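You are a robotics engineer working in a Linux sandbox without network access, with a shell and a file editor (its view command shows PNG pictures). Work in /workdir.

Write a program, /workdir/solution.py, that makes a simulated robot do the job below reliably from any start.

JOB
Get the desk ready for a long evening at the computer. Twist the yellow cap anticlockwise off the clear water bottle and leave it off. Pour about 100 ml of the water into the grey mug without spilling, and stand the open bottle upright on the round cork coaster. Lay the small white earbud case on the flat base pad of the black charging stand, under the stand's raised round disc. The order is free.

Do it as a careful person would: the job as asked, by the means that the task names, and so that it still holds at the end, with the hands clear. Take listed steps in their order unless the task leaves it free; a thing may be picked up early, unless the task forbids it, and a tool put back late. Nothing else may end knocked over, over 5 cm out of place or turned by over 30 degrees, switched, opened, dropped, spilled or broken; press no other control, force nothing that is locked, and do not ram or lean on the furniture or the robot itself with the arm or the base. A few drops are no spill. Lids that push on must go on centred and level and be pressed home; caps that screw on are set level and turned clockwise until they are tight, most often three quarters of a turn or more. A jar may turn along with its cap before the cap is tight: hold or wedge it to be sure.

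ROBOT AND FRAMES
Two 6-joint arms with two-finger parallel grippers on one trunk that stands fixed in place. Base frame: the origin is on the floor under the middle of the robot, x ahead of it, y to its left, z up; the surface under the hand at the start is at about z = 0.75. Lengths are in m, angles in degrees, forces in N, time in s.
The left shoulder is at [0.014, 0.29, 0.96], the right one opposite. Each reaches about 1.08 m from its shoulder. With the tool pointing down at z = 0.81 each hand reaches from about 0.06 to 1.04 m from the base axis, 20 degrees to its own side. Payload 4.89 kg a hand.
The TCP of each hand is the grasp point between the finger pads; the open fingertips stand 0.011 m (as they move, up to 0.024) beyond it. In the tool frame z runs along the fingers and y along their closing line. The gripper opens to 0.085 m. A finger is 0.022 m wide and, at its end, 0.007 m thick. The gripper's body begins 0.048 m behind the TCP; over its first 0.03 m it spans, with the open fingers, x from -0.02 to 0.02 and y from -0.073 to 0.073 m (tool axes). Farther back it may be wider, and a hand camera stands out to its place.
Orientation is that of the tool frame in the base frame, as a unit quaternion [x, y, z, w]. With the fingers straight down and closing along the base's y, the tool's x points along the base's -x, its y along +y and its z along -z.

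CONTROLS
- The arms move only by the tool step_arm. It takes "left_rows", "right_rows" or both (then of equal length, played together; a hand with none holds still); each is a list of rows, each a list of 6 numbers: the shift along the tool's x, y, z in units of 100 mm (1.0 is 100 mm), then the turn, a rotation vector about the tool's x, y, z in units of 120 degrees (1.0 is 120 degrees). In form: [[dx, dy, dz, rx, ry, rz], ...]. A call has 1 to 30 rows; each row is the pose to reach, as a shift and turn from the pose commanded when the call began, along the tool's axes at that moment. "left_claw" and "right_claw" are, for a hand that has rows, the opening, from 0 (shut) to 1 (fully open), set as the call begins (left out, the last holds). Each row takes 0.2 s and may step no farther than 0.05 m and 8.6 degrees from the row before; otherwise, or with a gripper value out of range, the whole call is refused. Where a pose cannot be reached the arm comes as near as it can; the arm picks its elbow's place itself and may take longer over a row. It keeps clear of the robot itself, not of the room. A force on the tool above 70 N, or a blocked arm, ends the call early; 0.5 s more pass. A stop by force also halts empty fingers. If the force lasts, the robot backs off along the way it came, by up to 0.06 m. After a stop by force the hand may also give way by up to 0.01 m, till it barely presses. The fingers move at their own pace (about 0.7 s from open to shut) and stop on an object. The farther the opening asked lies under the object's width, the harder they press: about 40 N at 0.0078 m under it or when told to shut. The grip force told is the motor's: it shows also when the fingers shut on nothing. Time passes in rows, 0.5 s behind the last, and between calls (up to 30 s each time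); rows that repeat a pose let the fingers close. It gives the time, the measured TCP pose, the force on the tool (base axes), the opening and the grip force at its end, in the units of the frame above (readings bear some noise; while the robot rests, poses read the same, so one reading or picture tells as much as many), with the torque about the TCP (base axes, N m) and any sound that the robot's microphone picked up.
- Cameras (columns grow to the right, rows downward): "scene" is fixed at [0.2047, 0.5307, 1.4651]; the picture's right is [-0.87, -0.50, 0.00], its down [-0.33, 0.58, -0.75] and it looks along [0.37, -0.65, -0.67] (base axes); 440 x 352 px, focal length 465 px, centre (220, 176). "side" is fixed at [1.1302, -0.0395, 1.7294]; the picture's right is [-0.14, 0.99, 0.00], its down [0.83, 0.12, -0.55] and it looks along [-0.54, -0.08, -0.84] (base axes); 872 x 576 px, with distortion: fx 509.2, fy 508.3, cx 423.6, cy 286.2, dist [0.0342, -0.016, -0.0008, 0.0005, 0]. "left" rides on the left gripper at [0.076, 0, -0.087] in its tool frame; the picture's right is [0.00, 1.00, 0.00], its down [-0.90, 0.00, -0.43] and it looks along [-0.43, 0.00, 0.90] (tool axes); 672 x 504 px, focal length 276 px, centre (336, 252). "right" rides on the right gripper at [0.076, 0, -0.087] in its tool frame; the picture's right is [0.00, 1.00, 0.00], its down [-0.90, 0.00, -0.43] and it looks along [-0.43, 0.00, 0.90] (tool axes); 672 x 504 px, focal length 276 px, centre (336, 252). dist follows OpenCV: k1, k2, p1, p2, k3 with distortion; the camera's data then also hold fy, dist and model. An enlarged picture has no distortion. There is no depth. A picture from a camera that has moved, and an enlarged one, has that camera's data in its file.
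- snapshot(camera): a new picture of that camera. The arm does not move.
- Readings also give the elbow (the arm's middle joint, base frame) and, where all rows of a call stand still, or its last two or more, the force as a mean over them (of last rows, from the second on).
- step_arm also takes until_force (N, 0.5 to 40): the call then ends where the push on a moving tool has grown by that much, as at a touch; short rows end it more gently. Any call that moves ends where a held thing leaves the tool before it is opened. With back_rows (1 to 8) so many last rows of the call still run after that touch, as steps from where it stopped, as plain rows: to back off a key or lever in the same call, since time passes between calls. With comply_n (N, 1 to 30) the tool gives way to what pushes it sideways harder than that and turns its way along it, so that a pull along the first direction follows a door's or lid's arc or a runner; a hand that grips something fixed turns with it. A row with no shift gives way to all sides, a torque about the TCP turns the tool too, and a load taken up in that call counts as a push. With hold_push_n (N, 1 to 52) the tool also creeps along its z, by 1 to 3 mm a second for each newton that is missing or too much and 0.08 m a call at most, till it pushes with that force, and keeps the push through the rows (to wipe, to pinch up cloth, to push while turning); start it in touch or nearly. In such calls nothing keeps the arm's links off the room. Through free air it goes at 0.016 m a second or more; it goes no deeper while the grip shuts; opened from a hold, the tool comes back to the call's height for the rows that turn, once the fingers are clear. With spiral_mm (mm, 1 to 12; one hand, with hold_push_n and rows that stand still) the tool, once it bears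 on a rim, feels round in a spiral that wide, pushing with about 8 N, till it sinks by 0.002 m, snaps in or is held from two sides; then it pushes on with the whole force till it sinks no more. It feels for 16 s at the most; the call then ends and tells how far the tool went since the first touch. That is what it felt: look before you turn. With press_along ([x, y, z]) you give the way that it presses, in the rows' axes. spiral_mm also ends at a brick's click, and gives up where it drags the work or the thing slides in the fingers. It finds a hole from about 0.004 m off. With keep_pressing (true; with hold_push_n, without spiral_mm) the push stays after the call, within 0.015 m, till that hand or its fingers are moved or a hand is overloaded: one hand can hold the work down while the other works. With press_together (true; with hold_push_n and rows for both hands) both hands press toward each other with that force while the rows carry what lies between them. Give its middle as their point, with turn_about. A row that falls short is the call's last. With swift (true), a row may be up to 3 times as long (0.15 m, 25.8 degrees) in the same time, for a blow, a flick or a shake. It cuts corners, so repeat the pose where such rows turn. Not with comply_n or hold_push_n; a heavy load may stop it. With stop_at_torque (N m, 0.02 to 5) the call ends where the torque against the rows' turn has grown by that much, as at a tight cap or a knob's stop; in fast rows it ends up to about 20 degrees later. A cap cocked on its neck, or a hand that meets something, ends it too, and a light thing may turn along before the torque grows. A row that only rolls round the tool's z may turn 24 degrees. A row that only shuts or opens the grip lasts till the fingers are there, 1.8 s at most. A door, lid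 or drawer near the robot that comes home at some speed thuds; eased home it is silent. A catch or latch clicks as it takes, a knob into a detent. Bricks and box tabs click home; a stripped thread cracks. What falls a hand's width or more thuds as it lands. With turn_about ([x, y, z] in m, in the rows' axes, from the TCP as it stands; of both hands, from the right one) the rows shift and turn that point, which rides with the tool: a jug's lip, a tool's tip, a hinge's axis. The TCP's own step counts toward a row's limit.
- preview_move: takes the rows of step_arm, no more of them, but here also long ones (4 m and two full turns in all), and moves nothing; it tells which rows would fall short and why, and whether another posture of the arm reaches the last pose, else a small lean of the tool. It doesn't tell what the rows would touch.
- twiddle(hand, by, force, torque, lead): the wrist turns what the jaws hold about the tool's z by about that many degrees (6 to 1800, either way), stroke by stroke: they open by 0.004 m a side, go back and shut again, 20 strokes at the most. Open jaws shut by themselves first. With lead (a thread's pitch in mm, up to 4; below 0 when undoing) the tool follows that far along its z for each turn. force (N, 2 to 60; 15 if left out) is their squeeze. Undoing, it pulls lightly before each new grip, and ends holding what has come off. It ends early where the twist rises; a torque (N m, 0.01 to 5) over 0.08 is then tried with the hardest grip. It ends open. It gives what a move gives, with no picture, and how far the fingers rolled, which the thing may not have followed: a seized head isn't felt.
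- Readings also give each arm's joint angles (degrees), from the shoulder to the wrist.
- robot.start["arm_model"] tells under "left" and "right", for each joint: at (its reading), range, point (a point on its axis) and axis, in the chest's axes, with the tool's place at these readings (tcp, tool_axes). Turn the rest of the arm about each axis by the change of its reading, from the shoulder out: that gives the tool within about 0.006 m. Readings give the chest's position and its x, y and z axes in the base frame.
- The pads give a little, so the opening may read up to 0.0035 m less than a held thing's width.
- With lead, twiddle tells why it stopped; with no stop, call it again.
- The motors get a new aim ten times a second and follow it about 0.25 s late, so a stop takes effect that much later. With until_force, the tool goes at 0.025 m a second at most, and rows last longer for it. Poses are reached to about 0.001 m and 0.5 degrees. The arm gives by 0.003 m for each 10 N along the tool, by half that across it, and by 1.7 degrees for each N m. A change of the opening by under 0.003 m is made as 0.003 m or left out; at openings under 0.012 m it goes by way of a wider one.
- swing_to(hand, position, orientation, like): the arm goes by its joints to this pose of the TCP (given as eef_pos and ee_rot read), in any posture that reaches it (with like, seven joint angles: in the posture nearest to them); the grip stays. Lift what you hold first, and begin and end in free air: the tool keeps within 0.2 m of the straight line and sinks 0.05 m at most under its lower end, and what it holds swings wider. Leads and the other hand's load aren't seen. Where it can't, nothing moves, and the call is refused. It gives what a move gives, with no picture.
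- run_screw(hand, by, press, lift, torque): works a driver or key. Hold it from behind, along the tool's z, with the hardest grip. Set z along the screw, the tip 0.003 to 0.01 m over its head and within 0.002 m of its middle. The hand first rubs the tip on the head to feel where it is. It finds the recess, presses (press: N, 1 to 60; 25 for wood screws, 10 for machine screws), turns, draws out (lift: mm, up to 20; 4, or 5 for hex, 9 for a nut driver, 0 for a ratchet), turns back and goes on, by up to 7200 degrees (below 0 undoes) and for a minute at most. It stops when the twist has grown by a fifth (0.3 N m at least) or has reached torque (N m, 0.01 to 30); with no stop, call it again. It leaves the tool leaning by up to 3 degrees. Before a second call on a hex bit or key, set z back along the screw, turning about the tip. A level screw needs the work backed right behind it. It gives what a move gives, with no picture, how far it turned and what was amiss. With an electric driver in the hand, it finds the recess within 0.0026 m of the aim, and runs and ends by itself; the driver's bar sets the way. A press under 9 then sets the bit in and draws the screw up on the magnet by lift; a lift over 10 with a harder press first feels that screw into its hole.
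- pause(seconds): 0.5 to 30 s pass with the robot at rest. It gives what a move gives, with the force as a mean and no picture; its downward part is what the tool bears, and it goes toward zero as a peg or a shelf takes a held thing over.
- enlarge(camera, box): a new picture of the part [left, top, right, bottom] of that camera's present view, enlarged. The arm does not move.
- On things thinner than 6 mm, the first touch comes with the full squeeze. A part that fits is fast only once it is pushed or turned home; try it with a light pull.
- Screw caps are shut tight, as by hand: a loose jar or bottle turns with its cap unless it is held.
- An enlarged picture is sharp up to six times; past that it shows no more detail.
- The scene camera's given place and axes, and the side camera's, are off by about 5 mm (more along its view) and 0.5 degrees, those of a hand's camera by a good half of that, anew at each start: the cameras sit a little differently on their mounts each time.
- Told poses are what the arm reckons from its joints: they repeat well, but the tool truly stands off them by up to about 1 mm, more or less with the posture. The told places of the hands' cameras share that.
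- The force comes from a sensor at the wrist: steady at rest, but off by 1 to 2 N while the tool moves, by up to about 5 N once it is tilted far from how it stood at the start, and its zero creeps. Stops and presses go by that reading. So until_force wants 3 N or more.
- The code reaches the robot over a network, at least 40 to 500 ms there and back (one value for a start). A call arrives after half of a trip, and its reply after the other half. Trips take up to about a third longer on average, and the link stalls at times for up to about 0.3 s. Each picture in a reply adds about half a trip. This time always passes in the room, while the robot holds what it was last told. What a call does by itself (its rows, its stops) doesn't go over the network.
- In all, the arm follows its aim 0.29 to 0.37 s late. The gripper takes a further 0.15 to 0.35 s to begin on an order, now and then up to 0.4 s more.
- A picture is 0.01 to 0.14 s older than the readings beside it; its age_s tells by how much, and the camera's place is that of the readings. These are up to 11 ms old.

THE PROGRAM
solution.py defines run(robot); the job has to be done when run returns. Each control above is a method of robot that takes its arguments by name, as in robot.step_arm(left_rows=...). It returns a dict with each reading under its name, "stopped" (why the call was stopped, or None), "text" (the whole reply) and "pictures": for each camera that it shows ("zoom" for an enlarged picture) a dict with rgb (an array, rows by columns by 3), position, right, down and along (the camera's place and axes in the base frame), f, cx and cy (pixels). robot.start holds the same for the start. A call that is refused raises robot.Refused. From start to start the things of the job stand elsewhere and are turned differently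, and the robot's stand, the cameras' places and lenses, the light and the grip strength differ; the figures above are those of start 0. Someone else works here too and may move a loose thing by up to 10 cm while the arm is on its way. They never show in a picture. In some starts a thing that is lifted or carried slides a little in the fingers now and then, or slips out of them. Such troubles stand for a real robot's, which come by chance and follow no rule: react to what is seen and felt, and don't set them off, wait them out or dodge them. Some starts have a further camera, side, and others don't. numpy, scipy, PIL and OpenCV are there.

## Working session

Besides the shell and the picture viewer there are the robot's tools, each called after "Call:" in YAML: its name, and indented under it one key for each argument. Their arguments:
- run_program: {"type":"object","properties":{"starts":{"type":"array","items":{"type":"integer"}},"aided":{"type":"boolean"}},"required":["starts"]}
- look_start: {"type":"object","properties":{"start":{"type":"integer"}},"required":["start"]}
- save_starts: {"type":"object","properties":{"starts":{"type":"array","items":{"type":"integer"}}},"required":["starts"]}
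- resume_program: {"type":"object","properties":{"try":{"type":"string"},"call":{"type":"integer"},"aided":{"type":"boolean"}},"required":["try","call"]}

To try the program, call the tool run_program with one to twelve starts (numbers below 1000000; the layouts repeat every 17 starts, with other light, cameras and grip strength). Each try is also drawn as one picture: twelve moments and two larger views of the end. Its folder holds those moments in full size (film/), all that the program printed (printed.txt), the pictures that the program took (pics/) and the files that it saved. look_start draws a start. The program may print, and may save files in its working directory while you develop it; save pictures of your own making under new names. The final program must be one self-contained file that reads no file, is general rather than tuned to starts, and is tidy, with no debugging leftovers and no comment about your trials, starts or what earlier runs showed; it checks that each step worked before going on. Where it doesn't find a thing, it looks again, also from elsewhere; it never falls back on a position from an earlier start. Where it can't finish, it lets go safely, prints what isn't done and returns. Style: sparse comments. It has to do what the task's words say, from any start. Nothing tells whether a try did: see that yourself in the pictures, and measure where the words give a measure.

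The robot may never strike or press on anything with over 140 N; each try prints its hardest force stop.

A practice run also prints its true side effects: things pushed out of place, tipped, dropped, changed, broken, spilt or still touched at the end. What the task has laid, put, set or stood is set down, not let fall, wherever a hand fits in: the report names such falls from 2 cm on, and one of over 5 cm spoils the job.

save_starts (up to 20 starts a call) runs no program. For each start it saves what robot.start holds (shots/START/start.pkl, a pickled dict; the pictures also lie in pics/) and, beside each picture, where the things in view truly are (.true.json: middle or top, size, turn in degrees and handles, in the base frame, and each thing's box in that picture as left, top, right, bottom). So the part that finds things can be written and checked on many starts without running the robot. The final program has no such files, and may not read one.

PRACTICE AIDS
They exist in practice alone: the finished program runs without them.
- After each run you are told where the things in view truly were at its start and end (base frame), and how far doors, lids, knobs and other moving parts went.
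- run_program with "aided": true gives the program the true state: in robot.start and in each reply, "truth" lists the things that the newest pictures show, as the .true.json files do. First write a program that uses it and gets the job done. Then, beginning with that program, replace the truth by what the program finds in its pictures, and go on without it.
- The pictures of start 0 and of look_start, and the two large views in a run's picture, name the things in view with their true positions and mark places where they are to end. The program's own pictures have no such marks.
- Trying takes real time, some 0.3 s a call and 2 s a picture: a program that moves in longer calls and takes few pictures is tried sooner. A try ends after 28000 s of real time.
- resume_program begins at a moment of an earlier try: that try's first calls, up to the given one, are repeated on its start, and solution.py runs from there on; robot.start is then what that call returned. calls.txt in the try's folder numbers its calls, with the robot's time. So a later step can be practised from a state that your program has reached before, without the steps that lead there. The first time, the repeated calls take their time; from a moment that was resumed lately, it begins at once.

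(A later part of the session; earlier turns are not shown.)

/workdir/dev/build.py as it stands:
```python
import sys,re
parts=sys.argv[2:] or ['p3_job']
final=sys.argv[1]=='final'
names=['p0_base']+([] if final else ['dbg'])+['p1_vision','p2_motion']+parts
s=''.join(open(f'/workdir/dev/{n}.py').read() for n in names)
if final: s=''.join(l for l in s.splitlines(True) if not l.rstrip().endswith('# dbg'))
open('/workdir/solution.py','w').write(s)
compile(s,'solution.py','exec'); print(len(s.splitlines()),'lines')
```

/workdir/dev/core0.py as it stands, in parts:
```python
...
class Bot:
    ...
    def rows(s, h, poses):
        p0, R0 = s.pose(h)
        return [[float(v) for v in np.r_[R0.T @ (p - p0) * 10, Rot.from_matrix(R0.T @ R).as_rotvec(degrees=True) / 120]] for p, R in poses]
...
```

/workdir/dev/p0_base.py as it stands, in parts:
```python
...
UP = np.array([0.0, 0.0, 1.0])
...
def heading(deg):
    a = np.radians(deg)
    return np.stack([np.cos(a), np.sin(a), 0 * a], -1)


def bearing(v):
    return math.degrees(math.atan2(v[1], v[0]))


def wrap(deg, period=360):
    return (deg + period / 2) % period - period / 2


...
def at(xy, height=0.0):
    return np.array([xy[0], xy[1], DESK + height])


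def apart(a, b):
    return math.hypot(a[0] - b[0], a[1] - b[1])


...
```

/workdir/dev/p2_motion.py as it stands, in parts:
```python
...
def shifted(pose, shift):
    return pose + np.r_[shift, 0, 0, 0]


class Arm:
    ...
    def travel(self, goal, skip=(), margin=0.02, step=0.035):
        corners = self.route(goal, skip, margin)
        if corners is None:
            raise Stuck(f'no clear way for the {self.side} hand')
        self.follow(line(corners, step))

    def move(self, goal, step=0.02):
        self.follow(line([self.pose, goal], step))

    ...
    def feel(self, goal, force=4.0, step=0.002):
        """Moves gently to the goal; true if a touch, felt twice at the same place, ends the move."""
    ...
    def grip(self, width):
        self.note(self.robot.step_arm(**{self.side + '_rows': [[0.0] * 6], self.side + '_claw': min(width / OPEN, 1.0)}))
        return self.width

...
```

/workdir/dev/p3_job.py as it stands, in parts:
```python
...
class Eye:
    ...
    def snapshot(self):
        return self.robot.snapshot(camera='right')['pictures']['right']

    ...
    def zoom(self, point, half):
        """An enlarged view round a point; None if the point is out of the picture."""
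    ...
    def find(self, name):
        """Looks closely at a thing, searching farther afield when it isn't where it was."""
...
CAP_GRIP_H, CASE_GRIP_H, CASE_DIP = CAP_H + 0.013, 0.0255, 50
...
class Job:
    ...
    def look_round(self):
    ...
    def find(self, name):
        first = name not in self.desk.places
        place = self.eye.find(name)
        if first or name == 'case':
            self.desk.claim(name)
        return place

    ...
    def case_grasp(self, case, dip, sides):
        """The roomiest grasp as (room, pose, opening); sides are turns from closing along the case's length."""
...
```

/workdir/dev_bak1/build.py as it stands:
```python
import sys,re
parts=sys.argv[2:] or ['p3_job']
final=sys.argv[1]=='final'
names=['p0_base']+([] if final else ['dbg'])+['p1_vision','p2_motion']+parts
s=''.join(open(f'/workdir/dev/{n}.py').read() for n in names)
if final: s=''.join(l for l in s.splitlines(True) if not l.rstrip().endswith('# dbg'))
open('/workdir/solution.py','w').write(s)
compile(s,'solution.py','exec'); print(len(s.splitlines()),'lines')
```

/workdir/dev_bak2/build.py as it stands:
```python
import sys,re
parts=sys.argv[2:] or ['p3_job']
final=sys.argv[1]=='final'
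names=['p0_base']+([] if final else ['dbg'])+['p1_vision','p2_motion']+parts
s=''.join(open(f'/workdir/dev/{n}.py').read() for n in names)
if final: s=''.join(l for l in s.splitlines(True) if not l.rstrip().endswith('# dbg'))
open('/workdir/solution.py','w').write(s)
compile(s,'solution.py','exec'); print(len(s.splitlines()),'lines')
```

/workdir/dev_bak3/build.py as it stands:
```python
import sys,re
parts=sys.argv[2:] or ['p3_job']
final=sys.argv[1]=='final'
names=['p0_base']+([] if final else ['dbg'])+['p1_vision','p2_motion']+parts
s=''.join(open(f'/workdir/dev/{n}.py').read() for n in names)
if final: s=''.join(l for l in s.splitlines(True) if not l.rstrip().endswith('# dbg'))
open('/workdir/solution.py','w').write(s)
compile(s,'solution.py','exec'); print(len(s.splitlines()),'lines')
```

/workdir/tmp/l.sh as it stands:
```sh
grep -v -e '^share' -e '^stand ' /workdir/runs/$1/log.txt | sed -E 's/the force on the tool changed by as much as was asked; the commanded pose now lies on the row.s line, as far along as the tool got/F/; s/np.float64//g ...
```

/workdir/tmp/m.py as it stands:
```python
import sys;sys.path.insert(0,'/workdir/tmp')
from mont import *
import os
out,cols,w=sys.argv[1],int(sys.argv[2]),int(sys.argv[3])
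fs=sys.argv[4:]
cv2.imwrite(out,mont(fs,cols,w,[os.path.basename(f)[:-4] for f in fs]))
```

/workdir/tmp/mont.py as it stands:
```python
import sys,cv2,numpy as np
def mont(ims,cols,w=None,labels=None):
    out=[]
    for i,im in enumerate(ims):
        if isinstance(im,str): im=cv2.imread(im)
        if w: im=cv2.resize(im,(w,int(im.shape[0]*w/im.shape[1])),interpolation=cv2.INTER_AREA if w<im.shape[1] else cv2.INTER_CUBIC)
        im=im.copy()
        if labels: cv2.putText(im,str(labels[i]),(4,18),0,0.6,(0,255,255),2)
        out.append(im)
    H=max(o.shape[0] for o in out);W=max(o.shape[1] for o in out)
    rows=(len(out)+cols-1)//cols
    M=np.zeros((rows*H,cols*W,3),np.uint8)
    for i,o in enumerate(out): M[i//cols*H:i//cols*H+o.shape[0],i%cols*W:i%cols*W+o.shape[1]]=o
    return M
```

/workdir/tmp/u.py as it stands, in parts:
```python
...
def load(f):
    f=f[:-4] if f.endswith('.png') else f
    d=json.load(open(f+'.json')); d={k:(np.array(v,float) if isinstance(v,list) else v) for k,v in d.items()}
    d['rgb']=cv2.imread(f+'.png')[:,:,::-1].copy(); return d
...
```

View /workdir/tmp/a.png

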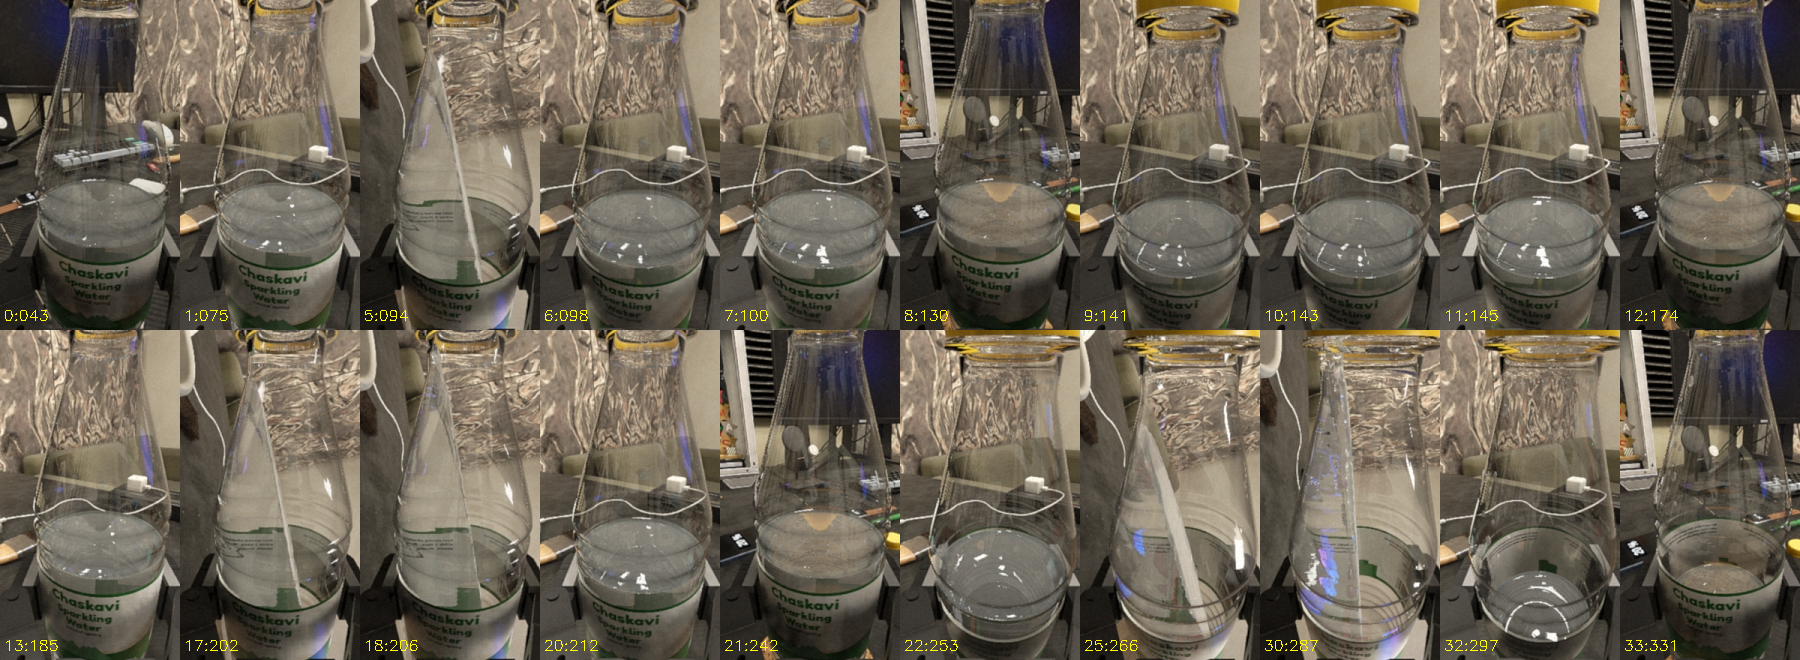

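```bash
cd /workdir/tmp; cat > k.sh <<'E'
bash /workdir/tmp/l.sh $1 150 | grep -v -e '^right_elbow' -e '^chest' -e '^fingers' -e '^strokes' -e '^it has' -e 'row [234] : F' | awk '/^label/{printf "L%s/%.2f ",$2,$3; next} /^glance mug/{printf "m "; next} /^water/{printf "W%.1f:%.0f ",$2,$3; next} /^glance/{printf "g:%s%s ",$2,($NF=="None"?"(None)":""); next} /^stopped.*: F/{printf "F "; next} {print}'
E
bash k.sh 018_start83 | head -70;  echo ======; bash k.sh 018_start80 | head -40
```

```text
mount [ 0.0016 0.0016 -0.0017 0.0032 0.0026 -0.0042] [1.0765 1.0184 0.9032]
survey 0.472 {'bottle': array([ 0.571, -0.031, 0. ]), 'mug': array([ 0.522, -0.17 , 0. ]), 'coaster': array([0.641, 0.302, 0. ]), 'case': array([ 0.64
g:stand g:coaster m g:bottle side 0.026 [ 0.5753 -0.026 0.84 -45. 0. 0. ]
g:bottle g:bottle g:bottle L0.0185/0.46 g:bottle cap top 0.8313
stopped: it has come off its thread and is still held [25.4, 22.6, 0.0, 85.6, 108.0, 89.9, -152.2] 0.0312
F put cap [ 0.0003 -0.0003 0. ] [-0.7 -0.2 0.7] 0.0312
g:bottle cap top 0.0
m pour plan ((-0.1128), (array([ 0.5224, -0.1699, 0. ]), -50, -1, 0.035), array([ 0.5685, -0.1312, 1.0141, -140. , 90. , 180. ]))
L0.001/0.10 m W0.2:4 L0.001/0.10 side 0.032 [0.6415 0.3041 0.846 0. 0. 0. ]
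L0.001/0.08 g:coaster F stood [ 0.0006 -0.0001 0.0196] [ 0.2 -11.8 -1.2]
m g:bottle side 0.032 [0.6485 0.309 0.846 0. 0. 0. ]
trouble the bottle cannot be watched
m g:bottle side 0.032 [0.6458 0.3099 0.846 0. 0. 0. ]
trouble the bottle cannot be watched
m g:bottle side 0.032 [0.6462 0.3097 0.846 0. 0. 0. ]
trouble the bottle cannot be watched
m g:bottle side 0.032 [0.6463 0.3098 0.846 0. 0. 0. ]
trouble the bottle cannot be watched
m g:bottle side 0.032 [0.646 0.3096 0.846 0. 0. 0. ]
trouble the bottle cannot be watched
m g:bottle side 0.032 [0.6463 0.3095 0.846 0. 0. 0. ]
trouble the bottle cannot be watched
m g:stand on pad None [ 0.9988 -0.0738 11.0888]
g:case slanted grasp -0.002 [ 0.6457 -0.4428 0.7755 -0.4602 50. 180. ]
upright grasp -0.002 [ 0.6487 -0.4429 0.7755 -0.4602 90. 180. ] 0.074
case not there
g:case(None) g:case slanted grasp 0.0196 [ 0.5687 -0.4253 0.7755 35.0475 50. 180. ]
case held 0.058
seam 0.0158 0.4961
stopped right stopped in row 5 : the held thing left the tool; the commanded pose is now the measured one [ 0.6161 -0.3787 0.8341 31.4537 50. 180. ] [
trouble the right hand stopped: stopped in row 5 : the held thing left the tool; the commanded pose is now the measured one
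m g:stand on pad None [ 0.999 -0.074 11.2141]
g:case(None) g:case slanted grasp 0.0196 [ 0.5265 -0.4506 0.7755 35.1024 50. 180. ]
case held 0.058
seam 0.009 0.4221
F put case [-0.0003 0.0003 0.0029] [-2.3 0.6 0.6] 0.058
seam 0.0158 0.8088
g:case slanted grasp 0.02 [ 0.5437 -0.4583 0.7755 -5.0934 50. 180. ]
seam 0.0158 0.8088
tip over 174.9066 0.02 [ 0.5467 -0.4586 0.7755 -5.0934 90. 180. ]
case held 0.058
F put case [ 0.0001 -0.0001 0.0053] [-2.8 0.5 0.3] 0.058
g:case slanted grasp 0.02 [ 0.5558 -0.4599 0.7755 -5.9809 50. 180. ]
case held 0.058
seam 0.0158 0.4901
seam 0.015 0.9057
F put case [-0.0005 0.0001 0.0001] [-0.1 0. 1.4] 0.058
g:stand on pad [ 1.0005 -0.072 0.78 ] [ 0.9984 -0.074 11.1964]
m g:bottle side 0.032 [0.6462 0.3098 0.846 0. 0. 0. ]
trouble the bottle cannot be watched
m g:bottle side 0.032 [0.646 0.3096 0.846 0. 0. 0. ]
trouble the bottle cannot be watched
m g:bottle side 0.032 [0.646 0.3098 0.846 0. 0. 0. ]
trouble the bottle cannot be watched
m g:bottle side 0.032 [0.646 0.3094 0.846 0. 0. 0. ]
trouble the bottle cannot be watched
m g:bottle side 0.032 [0.6462 0.3098 0.846 0. 0. 0. ]
trouble the bottle cannot be watched
m g:bottle side 0.032 [0.6459 0.3095 0.846 0. 0. 0. ]
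trouble the bottle cannot be watched
======
mount [0.0007 0.0019 0.0045 0.0006 0.0024 0.0021] [1.0651 1.0152 0.9171]
survey 0.472 {'bottle': array([0.571, 0.068, 0. ]), 'mug': array([ 0.664, -0.24 , 0. ]), 'coaster': array([0.574, 0.3 , 0. ]), 'case': array([ 0.644, 
g:stand g:coaster m g:bottle side 0.026 [ 0.5766 0.0755 0.84 -25. 0. 0. ]
g:bottle g:bottle g:bottle L0.0155/0.46 g:bottle cap top 1.0
stopped: it has come off its thread and is still held [33.4, 31.9, 0.0, 71.5, 103.0, 91.0, -150.4] 0.0314
F put cap [-0.0002 0.0001 -0.0001] [0.1 0.1 1.1] 0.0314
g:bottle cap top 0.0
m pour plan ((-0.1151), (array([ 0.6653, -0.2386, 0. ]), -50, -1, 0.035), array([ 0.7114, -0.1999, 1.0141, -140. , 90. , 180. ]))
L0.011/0.37 m W0.2:0 L0.003/0.18 m W0.5:2 L0.003/0.21 side 0.032 [ 0.574 0.3013 0.846 -5. 0. 0. ]
L0.003/0.22 g:coaster F stood [ 0.0008 -0. 0.0184] [-3.2 1. -6. ]
m g:bottle side 0.032 [ 0.5822 0.3027 0.846 -5. 0. 0. ]
g:bottle g:bottle g:bottle L0.0155/0.44 g:bottle cap top 0.0
m pour plan ((-0.1141), (array([ 0.6653, -0.2386, 0. ]), -38, -1, 0.035), array([ 0.7023, -0.1912, 1.0141, -128. , 90. , 180. ]))
L0.016/0.46 m W0.0:0 L0.015/0.30 m W45.2:0 L0.0155/0.24 m W70.1:0 L0.016/0.24 m W75.1:0 L0.016/0.28 m W78.0:0 L0.0155/0.21 m W80.1:0 L0.0155/0.25 m W81.7:13 L0.0155/0.28 m W84.7:62 L0.0155/0.25 m W85.9:94 m W0.4:95 side 0.032 [ 0.5742 0.3002 0.846 -5. 0. 0. ]
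L0.016/0.35 g:coaster F stood [0.0001 0.0004 0.0066] [-3. 1.3 -0.8]
g:bottle g:coaster bottle on coaster [0.5779 0.3023 0. ] [0.5748 0.3025 0. ]
m g:stand on pad None [ 0.9992 -0.025 11.1638]
g:case slanted grasp 0.0188 [ 0.6456 -0.038 0.7755 92.606 50. 180. ]
case not there
g:case g:case slanted grasp 0.0079 [ 0.5985 -0.0026 0.7755 98.506 50. 180. ]
case held 0.0579
seam 0.0165 0.4656
seam 0.0155 0.7346
F put case [0.0004 0. 0.0003] [-0.1 -0.3 1.5] 0.0579
g:stand on pad [ 1.0005 -0.0246 0.78 ] [ 0.9993 -0.0252 11.034 ]
g:bottle g:coaster bottle on coaster [0.5781 0.3023 0. ] [0.5746 0.3026 0. ]
```

```bash
cd /workdir/tmp; bash k.sh 018_start79 | tail -n +6 | cut -c1-330 | head -40;  echo ======; bash k.sh 018_start84 | tail -n +6 | cut -c1-330 | head -80
```

```text
F put cap [0.0004 0.0006 0. ] [0.3 0. 0.7] 0.0312
g:bottle cap top 0.0
m pour plan ((-0.1128), (array([ 0.4778, -0.3296, 0. ]), -62, -1, 0.035), array([ 0.5309, -0.3014, 1.0141, -152. , 90. , 180. ]))
L0.019/0.57 m W0.4:0 L0.0175/0.60 m W44.7:0 L0.0175/0.55 m W70.4:0 L0.018/0.55 m W74.8:0 L0.018/0.54 m W78.1:0 L0.018/0.56 m W80.1:0 L0.0175/0.55 m W82.1:0 L0.0175/0.61 m W83.6:0 L0.0175/0.53 m W84.9:25 L0.018/0.50 m W87.6:71 L0.018/0.51 m W88.5:99 m W0.0:102 side 0.032 [ 0.4921 0.4123 0.846 30. 0. 0. ]
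L0.018/0.61 g:coaster F stood [-0. 0.0002 0.0049] [ 1.6 -1.5 -0.2]
g:bottle g:coaster bottle on coaster [0.4961 0.4197 0. ] [0.4913 0.4107 0. ]
m g:stand on pad None [ 0.9489 0.0281 11.4473]
g:case slanted grasp 0.0016 [ 0.7135 -0.1881 0.7755 37.2464 50. 180. ]
upright grasp 0.0198 [ 0.7159 -0.1863 0.7755 37.2464 90. 180. ] 0.074
case not there
g:case(None) g:case slanted grasp 0.0159 [ 0.6275 -0.1966 0.7755 38.75 50. 180. ]
case held 0.0581
seam 0.0163 0.4532
seam 0.019 0.1794
trouble the case slid in the fingers
F put case [0.0004 0.0001 0.0179] [3.9 1.3 0.1] 0.0581
m g:stand on pad None [ 0.9486 0.0281 11.535 ]
seam 0.0095 0.0611
g:case(None) g:case(None) g:case(None) g:case(None) g:case(None) g:case(None) g:case(None) g:case(None) g:case(None) trouble the case was not found
m g:stand on pad None [ 0.9489 0.0278 11.4804]
g:case(None) g:case(None) g:case(None) g:case(None) g:case(None) g:case(None) g:case(None) trouble the case was not found
m g:stand on pad None [ 0.9485 0.0283 11.4089]
g:case(None) g:case(None) g:case(None) g:case(None) g:case(None) g:case(None) g:case(None) trouble the case was not found
m g:stand on pad None [ 0.9488 0.0279 11.3636]
g:case(None) g:case(None) g:case(None) g:case(None) g:case(None) g:case(None) g:case(None) g:case(None) trouble the case was not found
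m g:stand on pad None [ 0.949 0.0281 11.4463]
g:case(None) g:case(None) g:case(None) g:case(None) g:case(None) g:case(None) g:case(None) g:case(None) trouble the case was not found
g:bottle g:coaster bottle on coaster [0.4936 0.4197 0. ] [0.4913 0.4113 0. ]
======
F put cap [ 0.001 -0.0001 0.0002] [0.1 0.1 0.6] 0.0312
g:bottle cap top 0.0
m pour plan ((-0.1127), (array([ 0.5762, -0.2988, 0. ]), -56, -1, 0.035), array([ 0.626 , -0.2651, 1.0141, -146. , 90. , 180. ]))
L0.0205/0.30 m W0.6:6 L0.011/0.21 m W0.3:6 L0.012/0.22 side 0.032 [ 0.544 0.1293 0.846 -20. 0. 0. ]
L0.012/0.20 g:coaster F stood [ 0.0012 -0.0004 0.0104] [ 2.3 -1.4 4. ]
m g:bottle side 0.032 [ 0.5498 0.1263 0.846 -20. 0. 0. ]
g:bottle g:bottle g:bottle L0.019/0.33 g:bottle cap top 0.0
m pour plan ((-0.1133), (array([ 0.5766, -0.299 , 0. ]), -56, -1, 0.035), array([ 0.6265, -0.2654, 1.0141, -146. , 90. , 180. ]))
L0.019/0.28 m W0.2:6 L0.0105/0.20 m W0.3:6 L0.011/0.16 side 0.032 [ 0.5432 0.1277 0.846 -20. 0. 0. ]
L0.011/0.20 g:coaster F stood [ 0.0009 -0.0001 0.0113] [ 1. -1.3 -0.5]
m g:bottle side 0.032 [ 0.5464 0.1244 0.846 -20. 0. 0. ]
g:bottle g:bottle g:bottle L0.019/0.29 g:bottle cap top 0.0
m pour plan ((-0.1133), (array([ 0.5767, -0.2985, 0. ]), -56, -1, 0.035), array([ 0.6265, -0.2649, 1.0141, -146. , 90. , 180. ]))
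L0.013/0.21 m W0.0:7 L0.0005/0.02 m W44.9:3 L-0.0005/0.02 m W70.3:4 L0.0/0.01 m W75.1:3 L-0.0005/0.04 m W78.3:4 L-0.0005/0.03 m W81.9:4 L-0.0005/0.03 m W83.5:10 L-0.001/0.04 m W86.5:71 L-0.0005/0.06 m W0.3:95 side 0.032 [ 0.5434 0.1277 0.846 -20. 0. 0. ]
L0.001/0.06 g:coaster F stood [ 0.0008 -0.0001 0.0127] [ 2.9 -1.4 2.6]
g:bottle g:coaster bottle on coaster [0.5474 0.1262 0. ] [0.5415 0.1272 0. ]
m g:stand on pad None [ 0.9989 -0.0753 11.257 ]
g:case slanted grasp -0.0152 [ 0.8484 -0.1227 0.7755 -50.353 50. 180. ]
upright grasp 0.0126 [ 0.8504 -0.1251 0.7755 -50.353 90. 180. ] 0.074
case held 0.0581
F put case [ 0.0004 -0.0002 0.0047] [-0.2 0.5 2. ] 0.0581
g:case slanted grasp 0.02 [ 0.6565 -0.1241 0.7755 26.9892 50. 180. ]
case held 0.0581
seam 0.0158 0.5500
seam 0.0093 1.6951
trouble the case slid in the fingers
put case [0.0004 0.0001 0.034 ] [-0.8 0. 0.2] 0.0581
m g:stand on pad None [ 0.9989 -0.0756 11.2875]
seam 0.0088 0.0179
g:case(None) seam 0.0148 0.0155
g:case(None) seam 0.0138 0.0111
g:case(None) seam 0.0195 0.0274
seam 0.006 0.0239
g:case(None) seam 0.0088 0.0137
g:case(None) seam 0.0128 0.0125
g:case(None) g:case(None) g:case(None) g:case(None) seam 0.0145 0.0150
g:case(None) seam 0.0175 0.0088
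g:case(None) g:case(None) g:case(None) g:case(None) trouble the case was not found
m g:stand on pad None [ 0.9992 -0.0757 11.3216]
seam 0.0143 0.0157
g:case(None) seam 0.0198 0.0171
g:case(None) g:case(None) g:case(None) g:case(None) seam 0.008 0.0205
g:case(None) seam 0.019 0.0147
g:case(None) g:case(None) g:case(None) g:case(None) trouble the case was not found
m g:stand on pad None [ 0.9991 -0.0756 11.295 ]
seam 0.0093 0.0169
g:case(None) seam 0.0095 0.0147
g:case(None) g:case(None) g:case(None) g:case(None) seam 0.006 0.0161
g:case(None) seam 0.012 0.0148
g:case(None) g:case(None) g:case(None) g:case(None) trouble the case was not found
m g:stand on pad None [ 0.999 -0.0756 11.2621]
seam 0.012 0.0148
g:case(None) seam 0.006 0.0113
g:case(None) g:case(None) g:case(None) g:case(None) seam 0.0093 0.0191
g:case(None) seam 0.0133 0.0171
g:case(None) g:case(None) g:case(None) g:case(None) g:case(None) trouble the case was not found
m g:stand on pad None [ 0.9991 -0.0757 11.2069]
seam 0.0115 0.0140
g:case(None) seam 0.0198 0.0097
g:case(None) g:case(None) g:case(None) g:case(None) g:case(None) seam 0.0148 0.0125
g:case(None) seam 0.015 0.0113
g:case(None) g:case(None) g:case(None) g:case(None) trouble the case was not found
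g:bottle g:coaster bottle on coaster [0.5475 0.1263 0. ] [0.5417 0.1273 0. ]
```

```bash
cd /workdir/tmp; cat > n.py <<'E'
import sys,glob,json,numpy as np
# list zooms with camera heights
R='/workdir/runs/'+sys.argv[1]
for f in sorted(glob.glob(R+'/pics/*_zoom.json')):
    k=int(f.split('/')[-1][:3])
    if int(sys.argv[2])<=k<=int(sys.argv[3]): print(k,np.round(json.load(open(f))['position'],2).tolist(),end='; ')
print()
E
python3 n.py 018_start79 140 215; python3 n.py 018_start84 275 345; ls ../runs/018_start79/film
```

```text
142 [0.37, 0.19, 1.19]; 144 [0.37, 0.17, 1.02]; 147 [0.43, -0.34, 1.13]; 149 [0.71, -0.09, 1.11]; 151 [0.67, -0.2, 1.11]; 154 [0.66, -0.23, 0.96]; 156 [0.66, -0.23, 0.9]; 160 [0.67, -0.2, 1.11]; 163 [0.59, -0.21, 1.11]; 166 [0.54, -0.27, 0.89]; 168 [0.54, -0.27, 0.83]; 174 [0.75, -0.01, 0.82]; 187 [0.43, -0.34, 1.13]; 189 [0.71, -0.09, 1.11]; 192 [0.69, 0.04, 1.02]; 205 [0.75, -0.25, 1.11]; 207 [0.79, -0.12, 1.11]; 210 [0.76, -0.34, 1.11]; 212 [0.78, -0.12, 1.11]; 
281 [0.53, -0.31, 1.13]; 283 [0.75, -0.17, 1.11]; 285 [0.6, -0.13, 1.11]; 288 [0.59, -0.13, 1.11]; 290 [0.61, -0.13, 1.11]; 292 [0.51, -0.17, 1.09]; 305 [0.6, -0.12, 1.11]; 307 [0.6, -0.12, 1.11]; 309 [0.88, -0.26, 1.11]; 312 [0.81, -0.44, 1.11]; 314 [0.8, -0.34, 1.11]; 326 [0.6, -0.13, 1.11]; 328 [0.6, -0.12, 1.11]; 331 [0.88, -0.26, 1.11]; 333 [0.8, -0.35, 1.11]; 335 [0.81, -0.44, 1.11]; 340 [0.53, -0.31, 1.13]; 342 [0.75, -0.17, 1.11]; 344 [0.59, -0.13, 1.11]; 
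00_0s.png
01_26s.png
02_51s.png
03_97s.png
04_127s.png
05_165s.png
06_196s.png
07_250s.png
08_320s.png
09_396s.png
10_492s.png
11_596s.png
```

```bash
cd /workdir/tmp; python3 n.py 018_start84 245 280; A=../runs/018_start79/pics; B=../runs/018_start84/pics; ls $A | grep -E '^(19|20).*right.png' | tr '\n' ' '; H=$(ls $B/2[67]?_zoom.png | tail -1); python3 m.py a.png 3 520 $A/174_zoom.png $A/192_zoom.png $(ls $A/19?_right.png | head -1) $H $B/285_zoom.png $B/292_zoom.png
```

```text
246 [0.8, -0.07, 0.9]; 258 [0.62, -0.14, 1.11]; 261 [0.56, -0.18, 0.89]; 263 [0.56, -0.18, 0.83]; 268 [0.8, -0.12, 0.83]; 
190_right.png 194_right.png 196_right.png 199_right.png 201_right.png 203_right.png 
```

View /workdir/tmp/a.png

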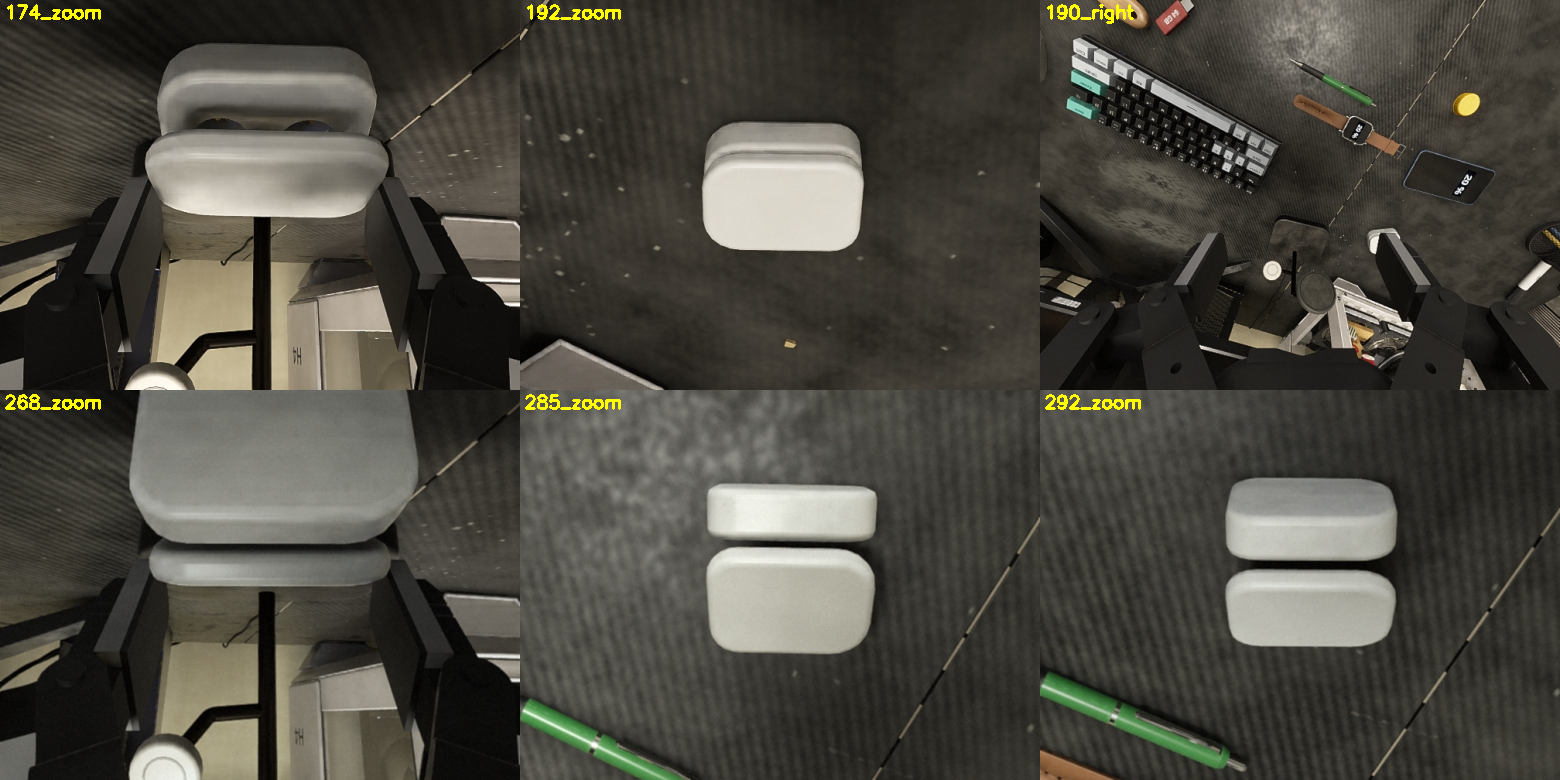

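```bash
cd /workdir/tmp; python3 - <<'E'
import glob,cv2,numpy as np
P='/workdir/runs/018_start85/pics/'
top=[cv2.imread(P+f'{k}_left.png')[:140,176:496] for k in ('043','075','098','141','253')]
Z=sorted(glob.glob(P+'2[5-9]?_zoom.png')); print([z[-12:-9] for z in Z])
bot=[cv2.resize(cv2.imread(z),(320,240),interpolation=cv2.INTER_AREA) for z in (Z[2],Z[3],Z[4],Z[8],Z[10])]
P='/workdir/runs/018_start82/pics/'
Z=sorted(glob.glob(P+'0[7-9]?_zoom.png')); print([z[-12:-9] for z in Z])
b2=[cv2.resize(cv2.imread(z),(320,240),interpolation=cv2.INTER_AREA) for z in Z[1:6]]
cv2.imwrite('a.png',np.vstack([np.hstack(top),np.hstack(bot),np.hstack(b2)]))
E
```

```text
['254', '259', '263', '267', '271', '275', '280', '284', '288', '292', '294']
['076', '081', '086', '090', '095', '099']
```

View /workdir/tmp/a.png

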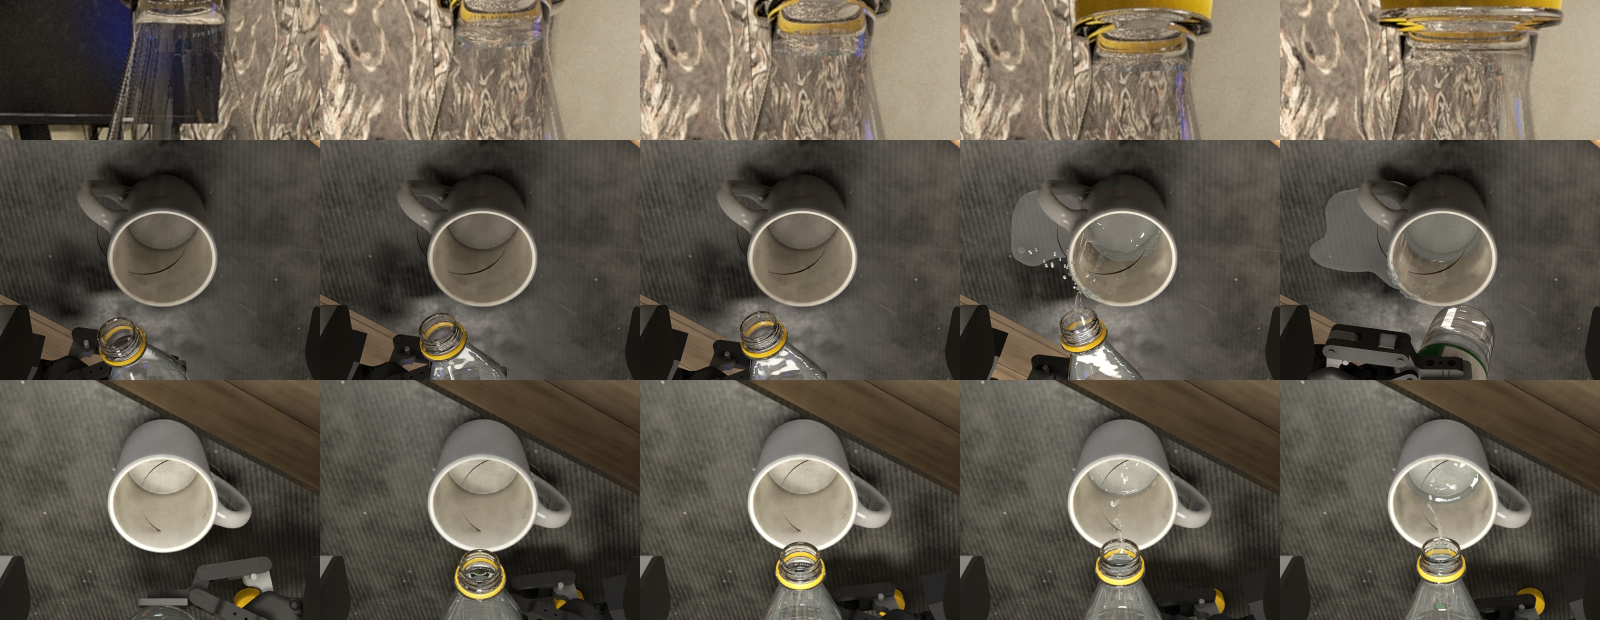

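```bash
cd /workdir/tmp; cat > t25.py <<'E'
from t20 import *
def yaw(n):
    for s in (n%17,n%17+17):
      for f in glob.glob(f'/workdir/shots/{s}/pics/*.true.json'):
        d=json.load(open(f)); d=d['things'] if isinstance(d,dict) else d
        for t in d:
            if t['name']=='earbud case': return np.r_[t['centre'][:2],t['yaw']]
def pregrasp():
  out=[]
  for R in sorted(glob.glob('/workdir/runs/01[2378]_*')):
    T=yaw(int(R.split('start')[1]))
    for f in sorted(glob.glob(R+'/pics/*zoom.json')):
        p=json.load(open(f)); e=np.array(p['position'])
        if 0.81<e[2]<0.845 and 0.07<apart(e,T)<0.11:
            d=wrap(bearing(at(T)-e)-T[2])
            if abs(abs(d)-90)<6: out.append((f[:-5]+'.png',d,T,R)); break
  return out
if __name__=='__main__':
    P=pregrasp(); print(len(P)); rows=[]
    for sgn in (1,-1):
        ims=[cv2.resize(cv2.imread(f)[110:390,166:506],(255,210)) for f,d,T,R in P if d*sgn>0][:6]
        rows.append(np.hstack(ims))
    cv2.imwrite('a.png',np.vstack(rows))
E
python3 t25.py
```

```text
0Traceback (most recent call last):
  File "/workdir/tmp/t25.py", line 22, in <module>
    rows.append(np.hstack(ims))
                ~~~~~~~~~^^^^^
    return _nx.concatenate(arrs, 1, dtype=dtype, casting=casting)
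           ~~~~~~~~~~~~~~~^^^^^^^^^^^^^^^^^^^^^^^^^^^^^^^^^^^^^^^
ValueError: need at least one array to concatenate
```

View /workdir/tmp/a.png

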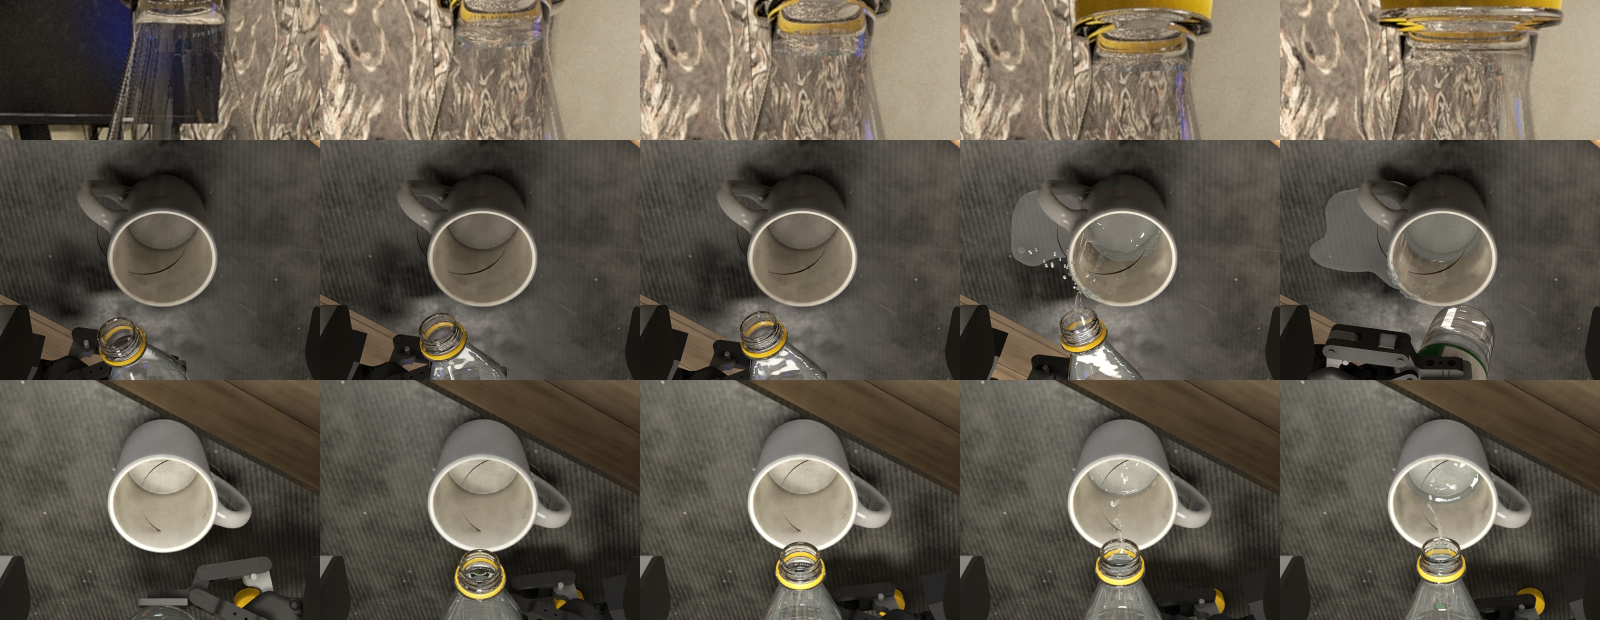

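```bash
cd /workdir/tmp; rm -f a.png; sed -i 's/0.07<apart(e,T)<0.11/0.1<apart(e,T)<0.135/' t25.py; python3 t25.py
```

```text
23
```

View /workdir/tmp/a.png

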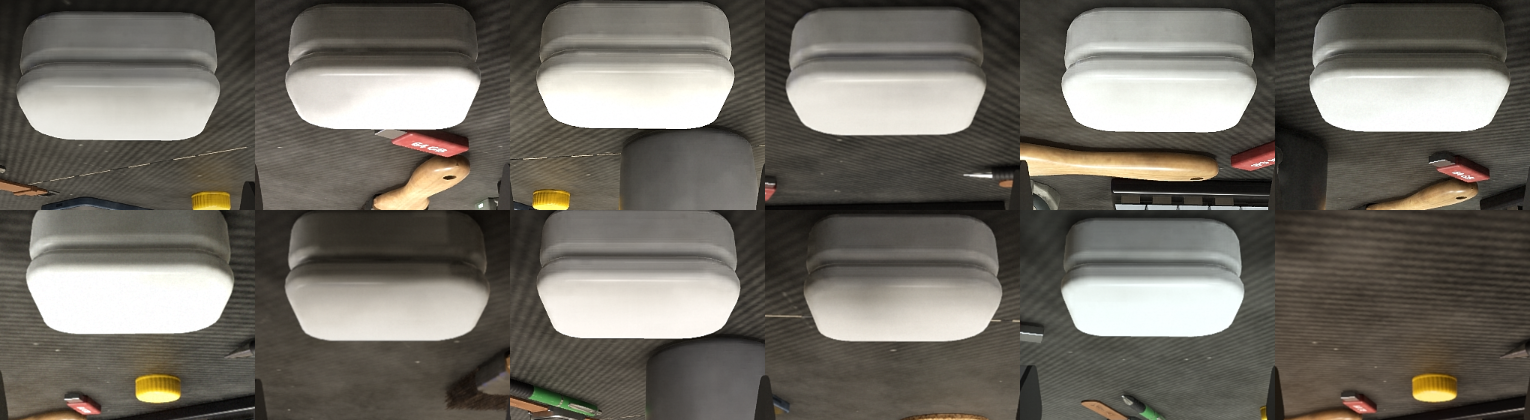

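```bash
cd /workdir; cat dev/e8.py; cat > dev/e10.py <<'E'


def run(robot):
    job = Job(robot); arm = job.right
    job.look_round()
    for slants in ((1, -1, 1), (-1, 1, -1), (0, 1, -1)):
        case = job.find('case')
        room, pose, opening = job.case_grasp(case, CASE_DIP, (0, 180))
        if job.eye.look != 'case' or room < 0.005:
            return print('stop', job.eye.look, room)
        ahead = heading(pose[3])
        arm.grip(opening); arm.travel(shifted(pose, 0.1 * UP)); arm.move(shifted(pose, 0.015 * UP)); arm.grip(0)
        arm.move(shifted(pose, 0.07 * UP), 0.03)
        out = []
        for slant in slants:
            arm.move(shifted(pose, 0.065 * UP - slant * 0.025 * ahead))
            robot.snapshot(camera='right')
            arm.feel(shifted(pose, -0.005 * UP + slant * 0.045 * ahead))
            robot.snapshot(camera='right')
            out.append((slant, round(arm.position[2] - pose[2], 4), round(arm.width, 3)))
            if arm.position[2] < pose[2] + 0.025:
                break
            arm.move(shifted(arm.pose, 0.02 * UP))
        print(round(pose[3]), out)
        arm.grip(arm.width + 0.02)
        job.desk.places['case'] = np.r_[arm.position[:2], pose[3] + 90]
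        arm.move(shifted(arm.pose, 0.1 * UP))
    job.find('case'); print(job.eye.look)


_run = run
def run(robot):
    try: _run(robot)
    except Stuck as e: print('stuck', e)
E
python3 dev/build.py dev p3_job e10
```

```text
def run(robot):
    job = Job(robot)
    job.look_round()
    log('TEST BEGINS')
    print(job.attempt(job.lay_case))
1509 lines
```

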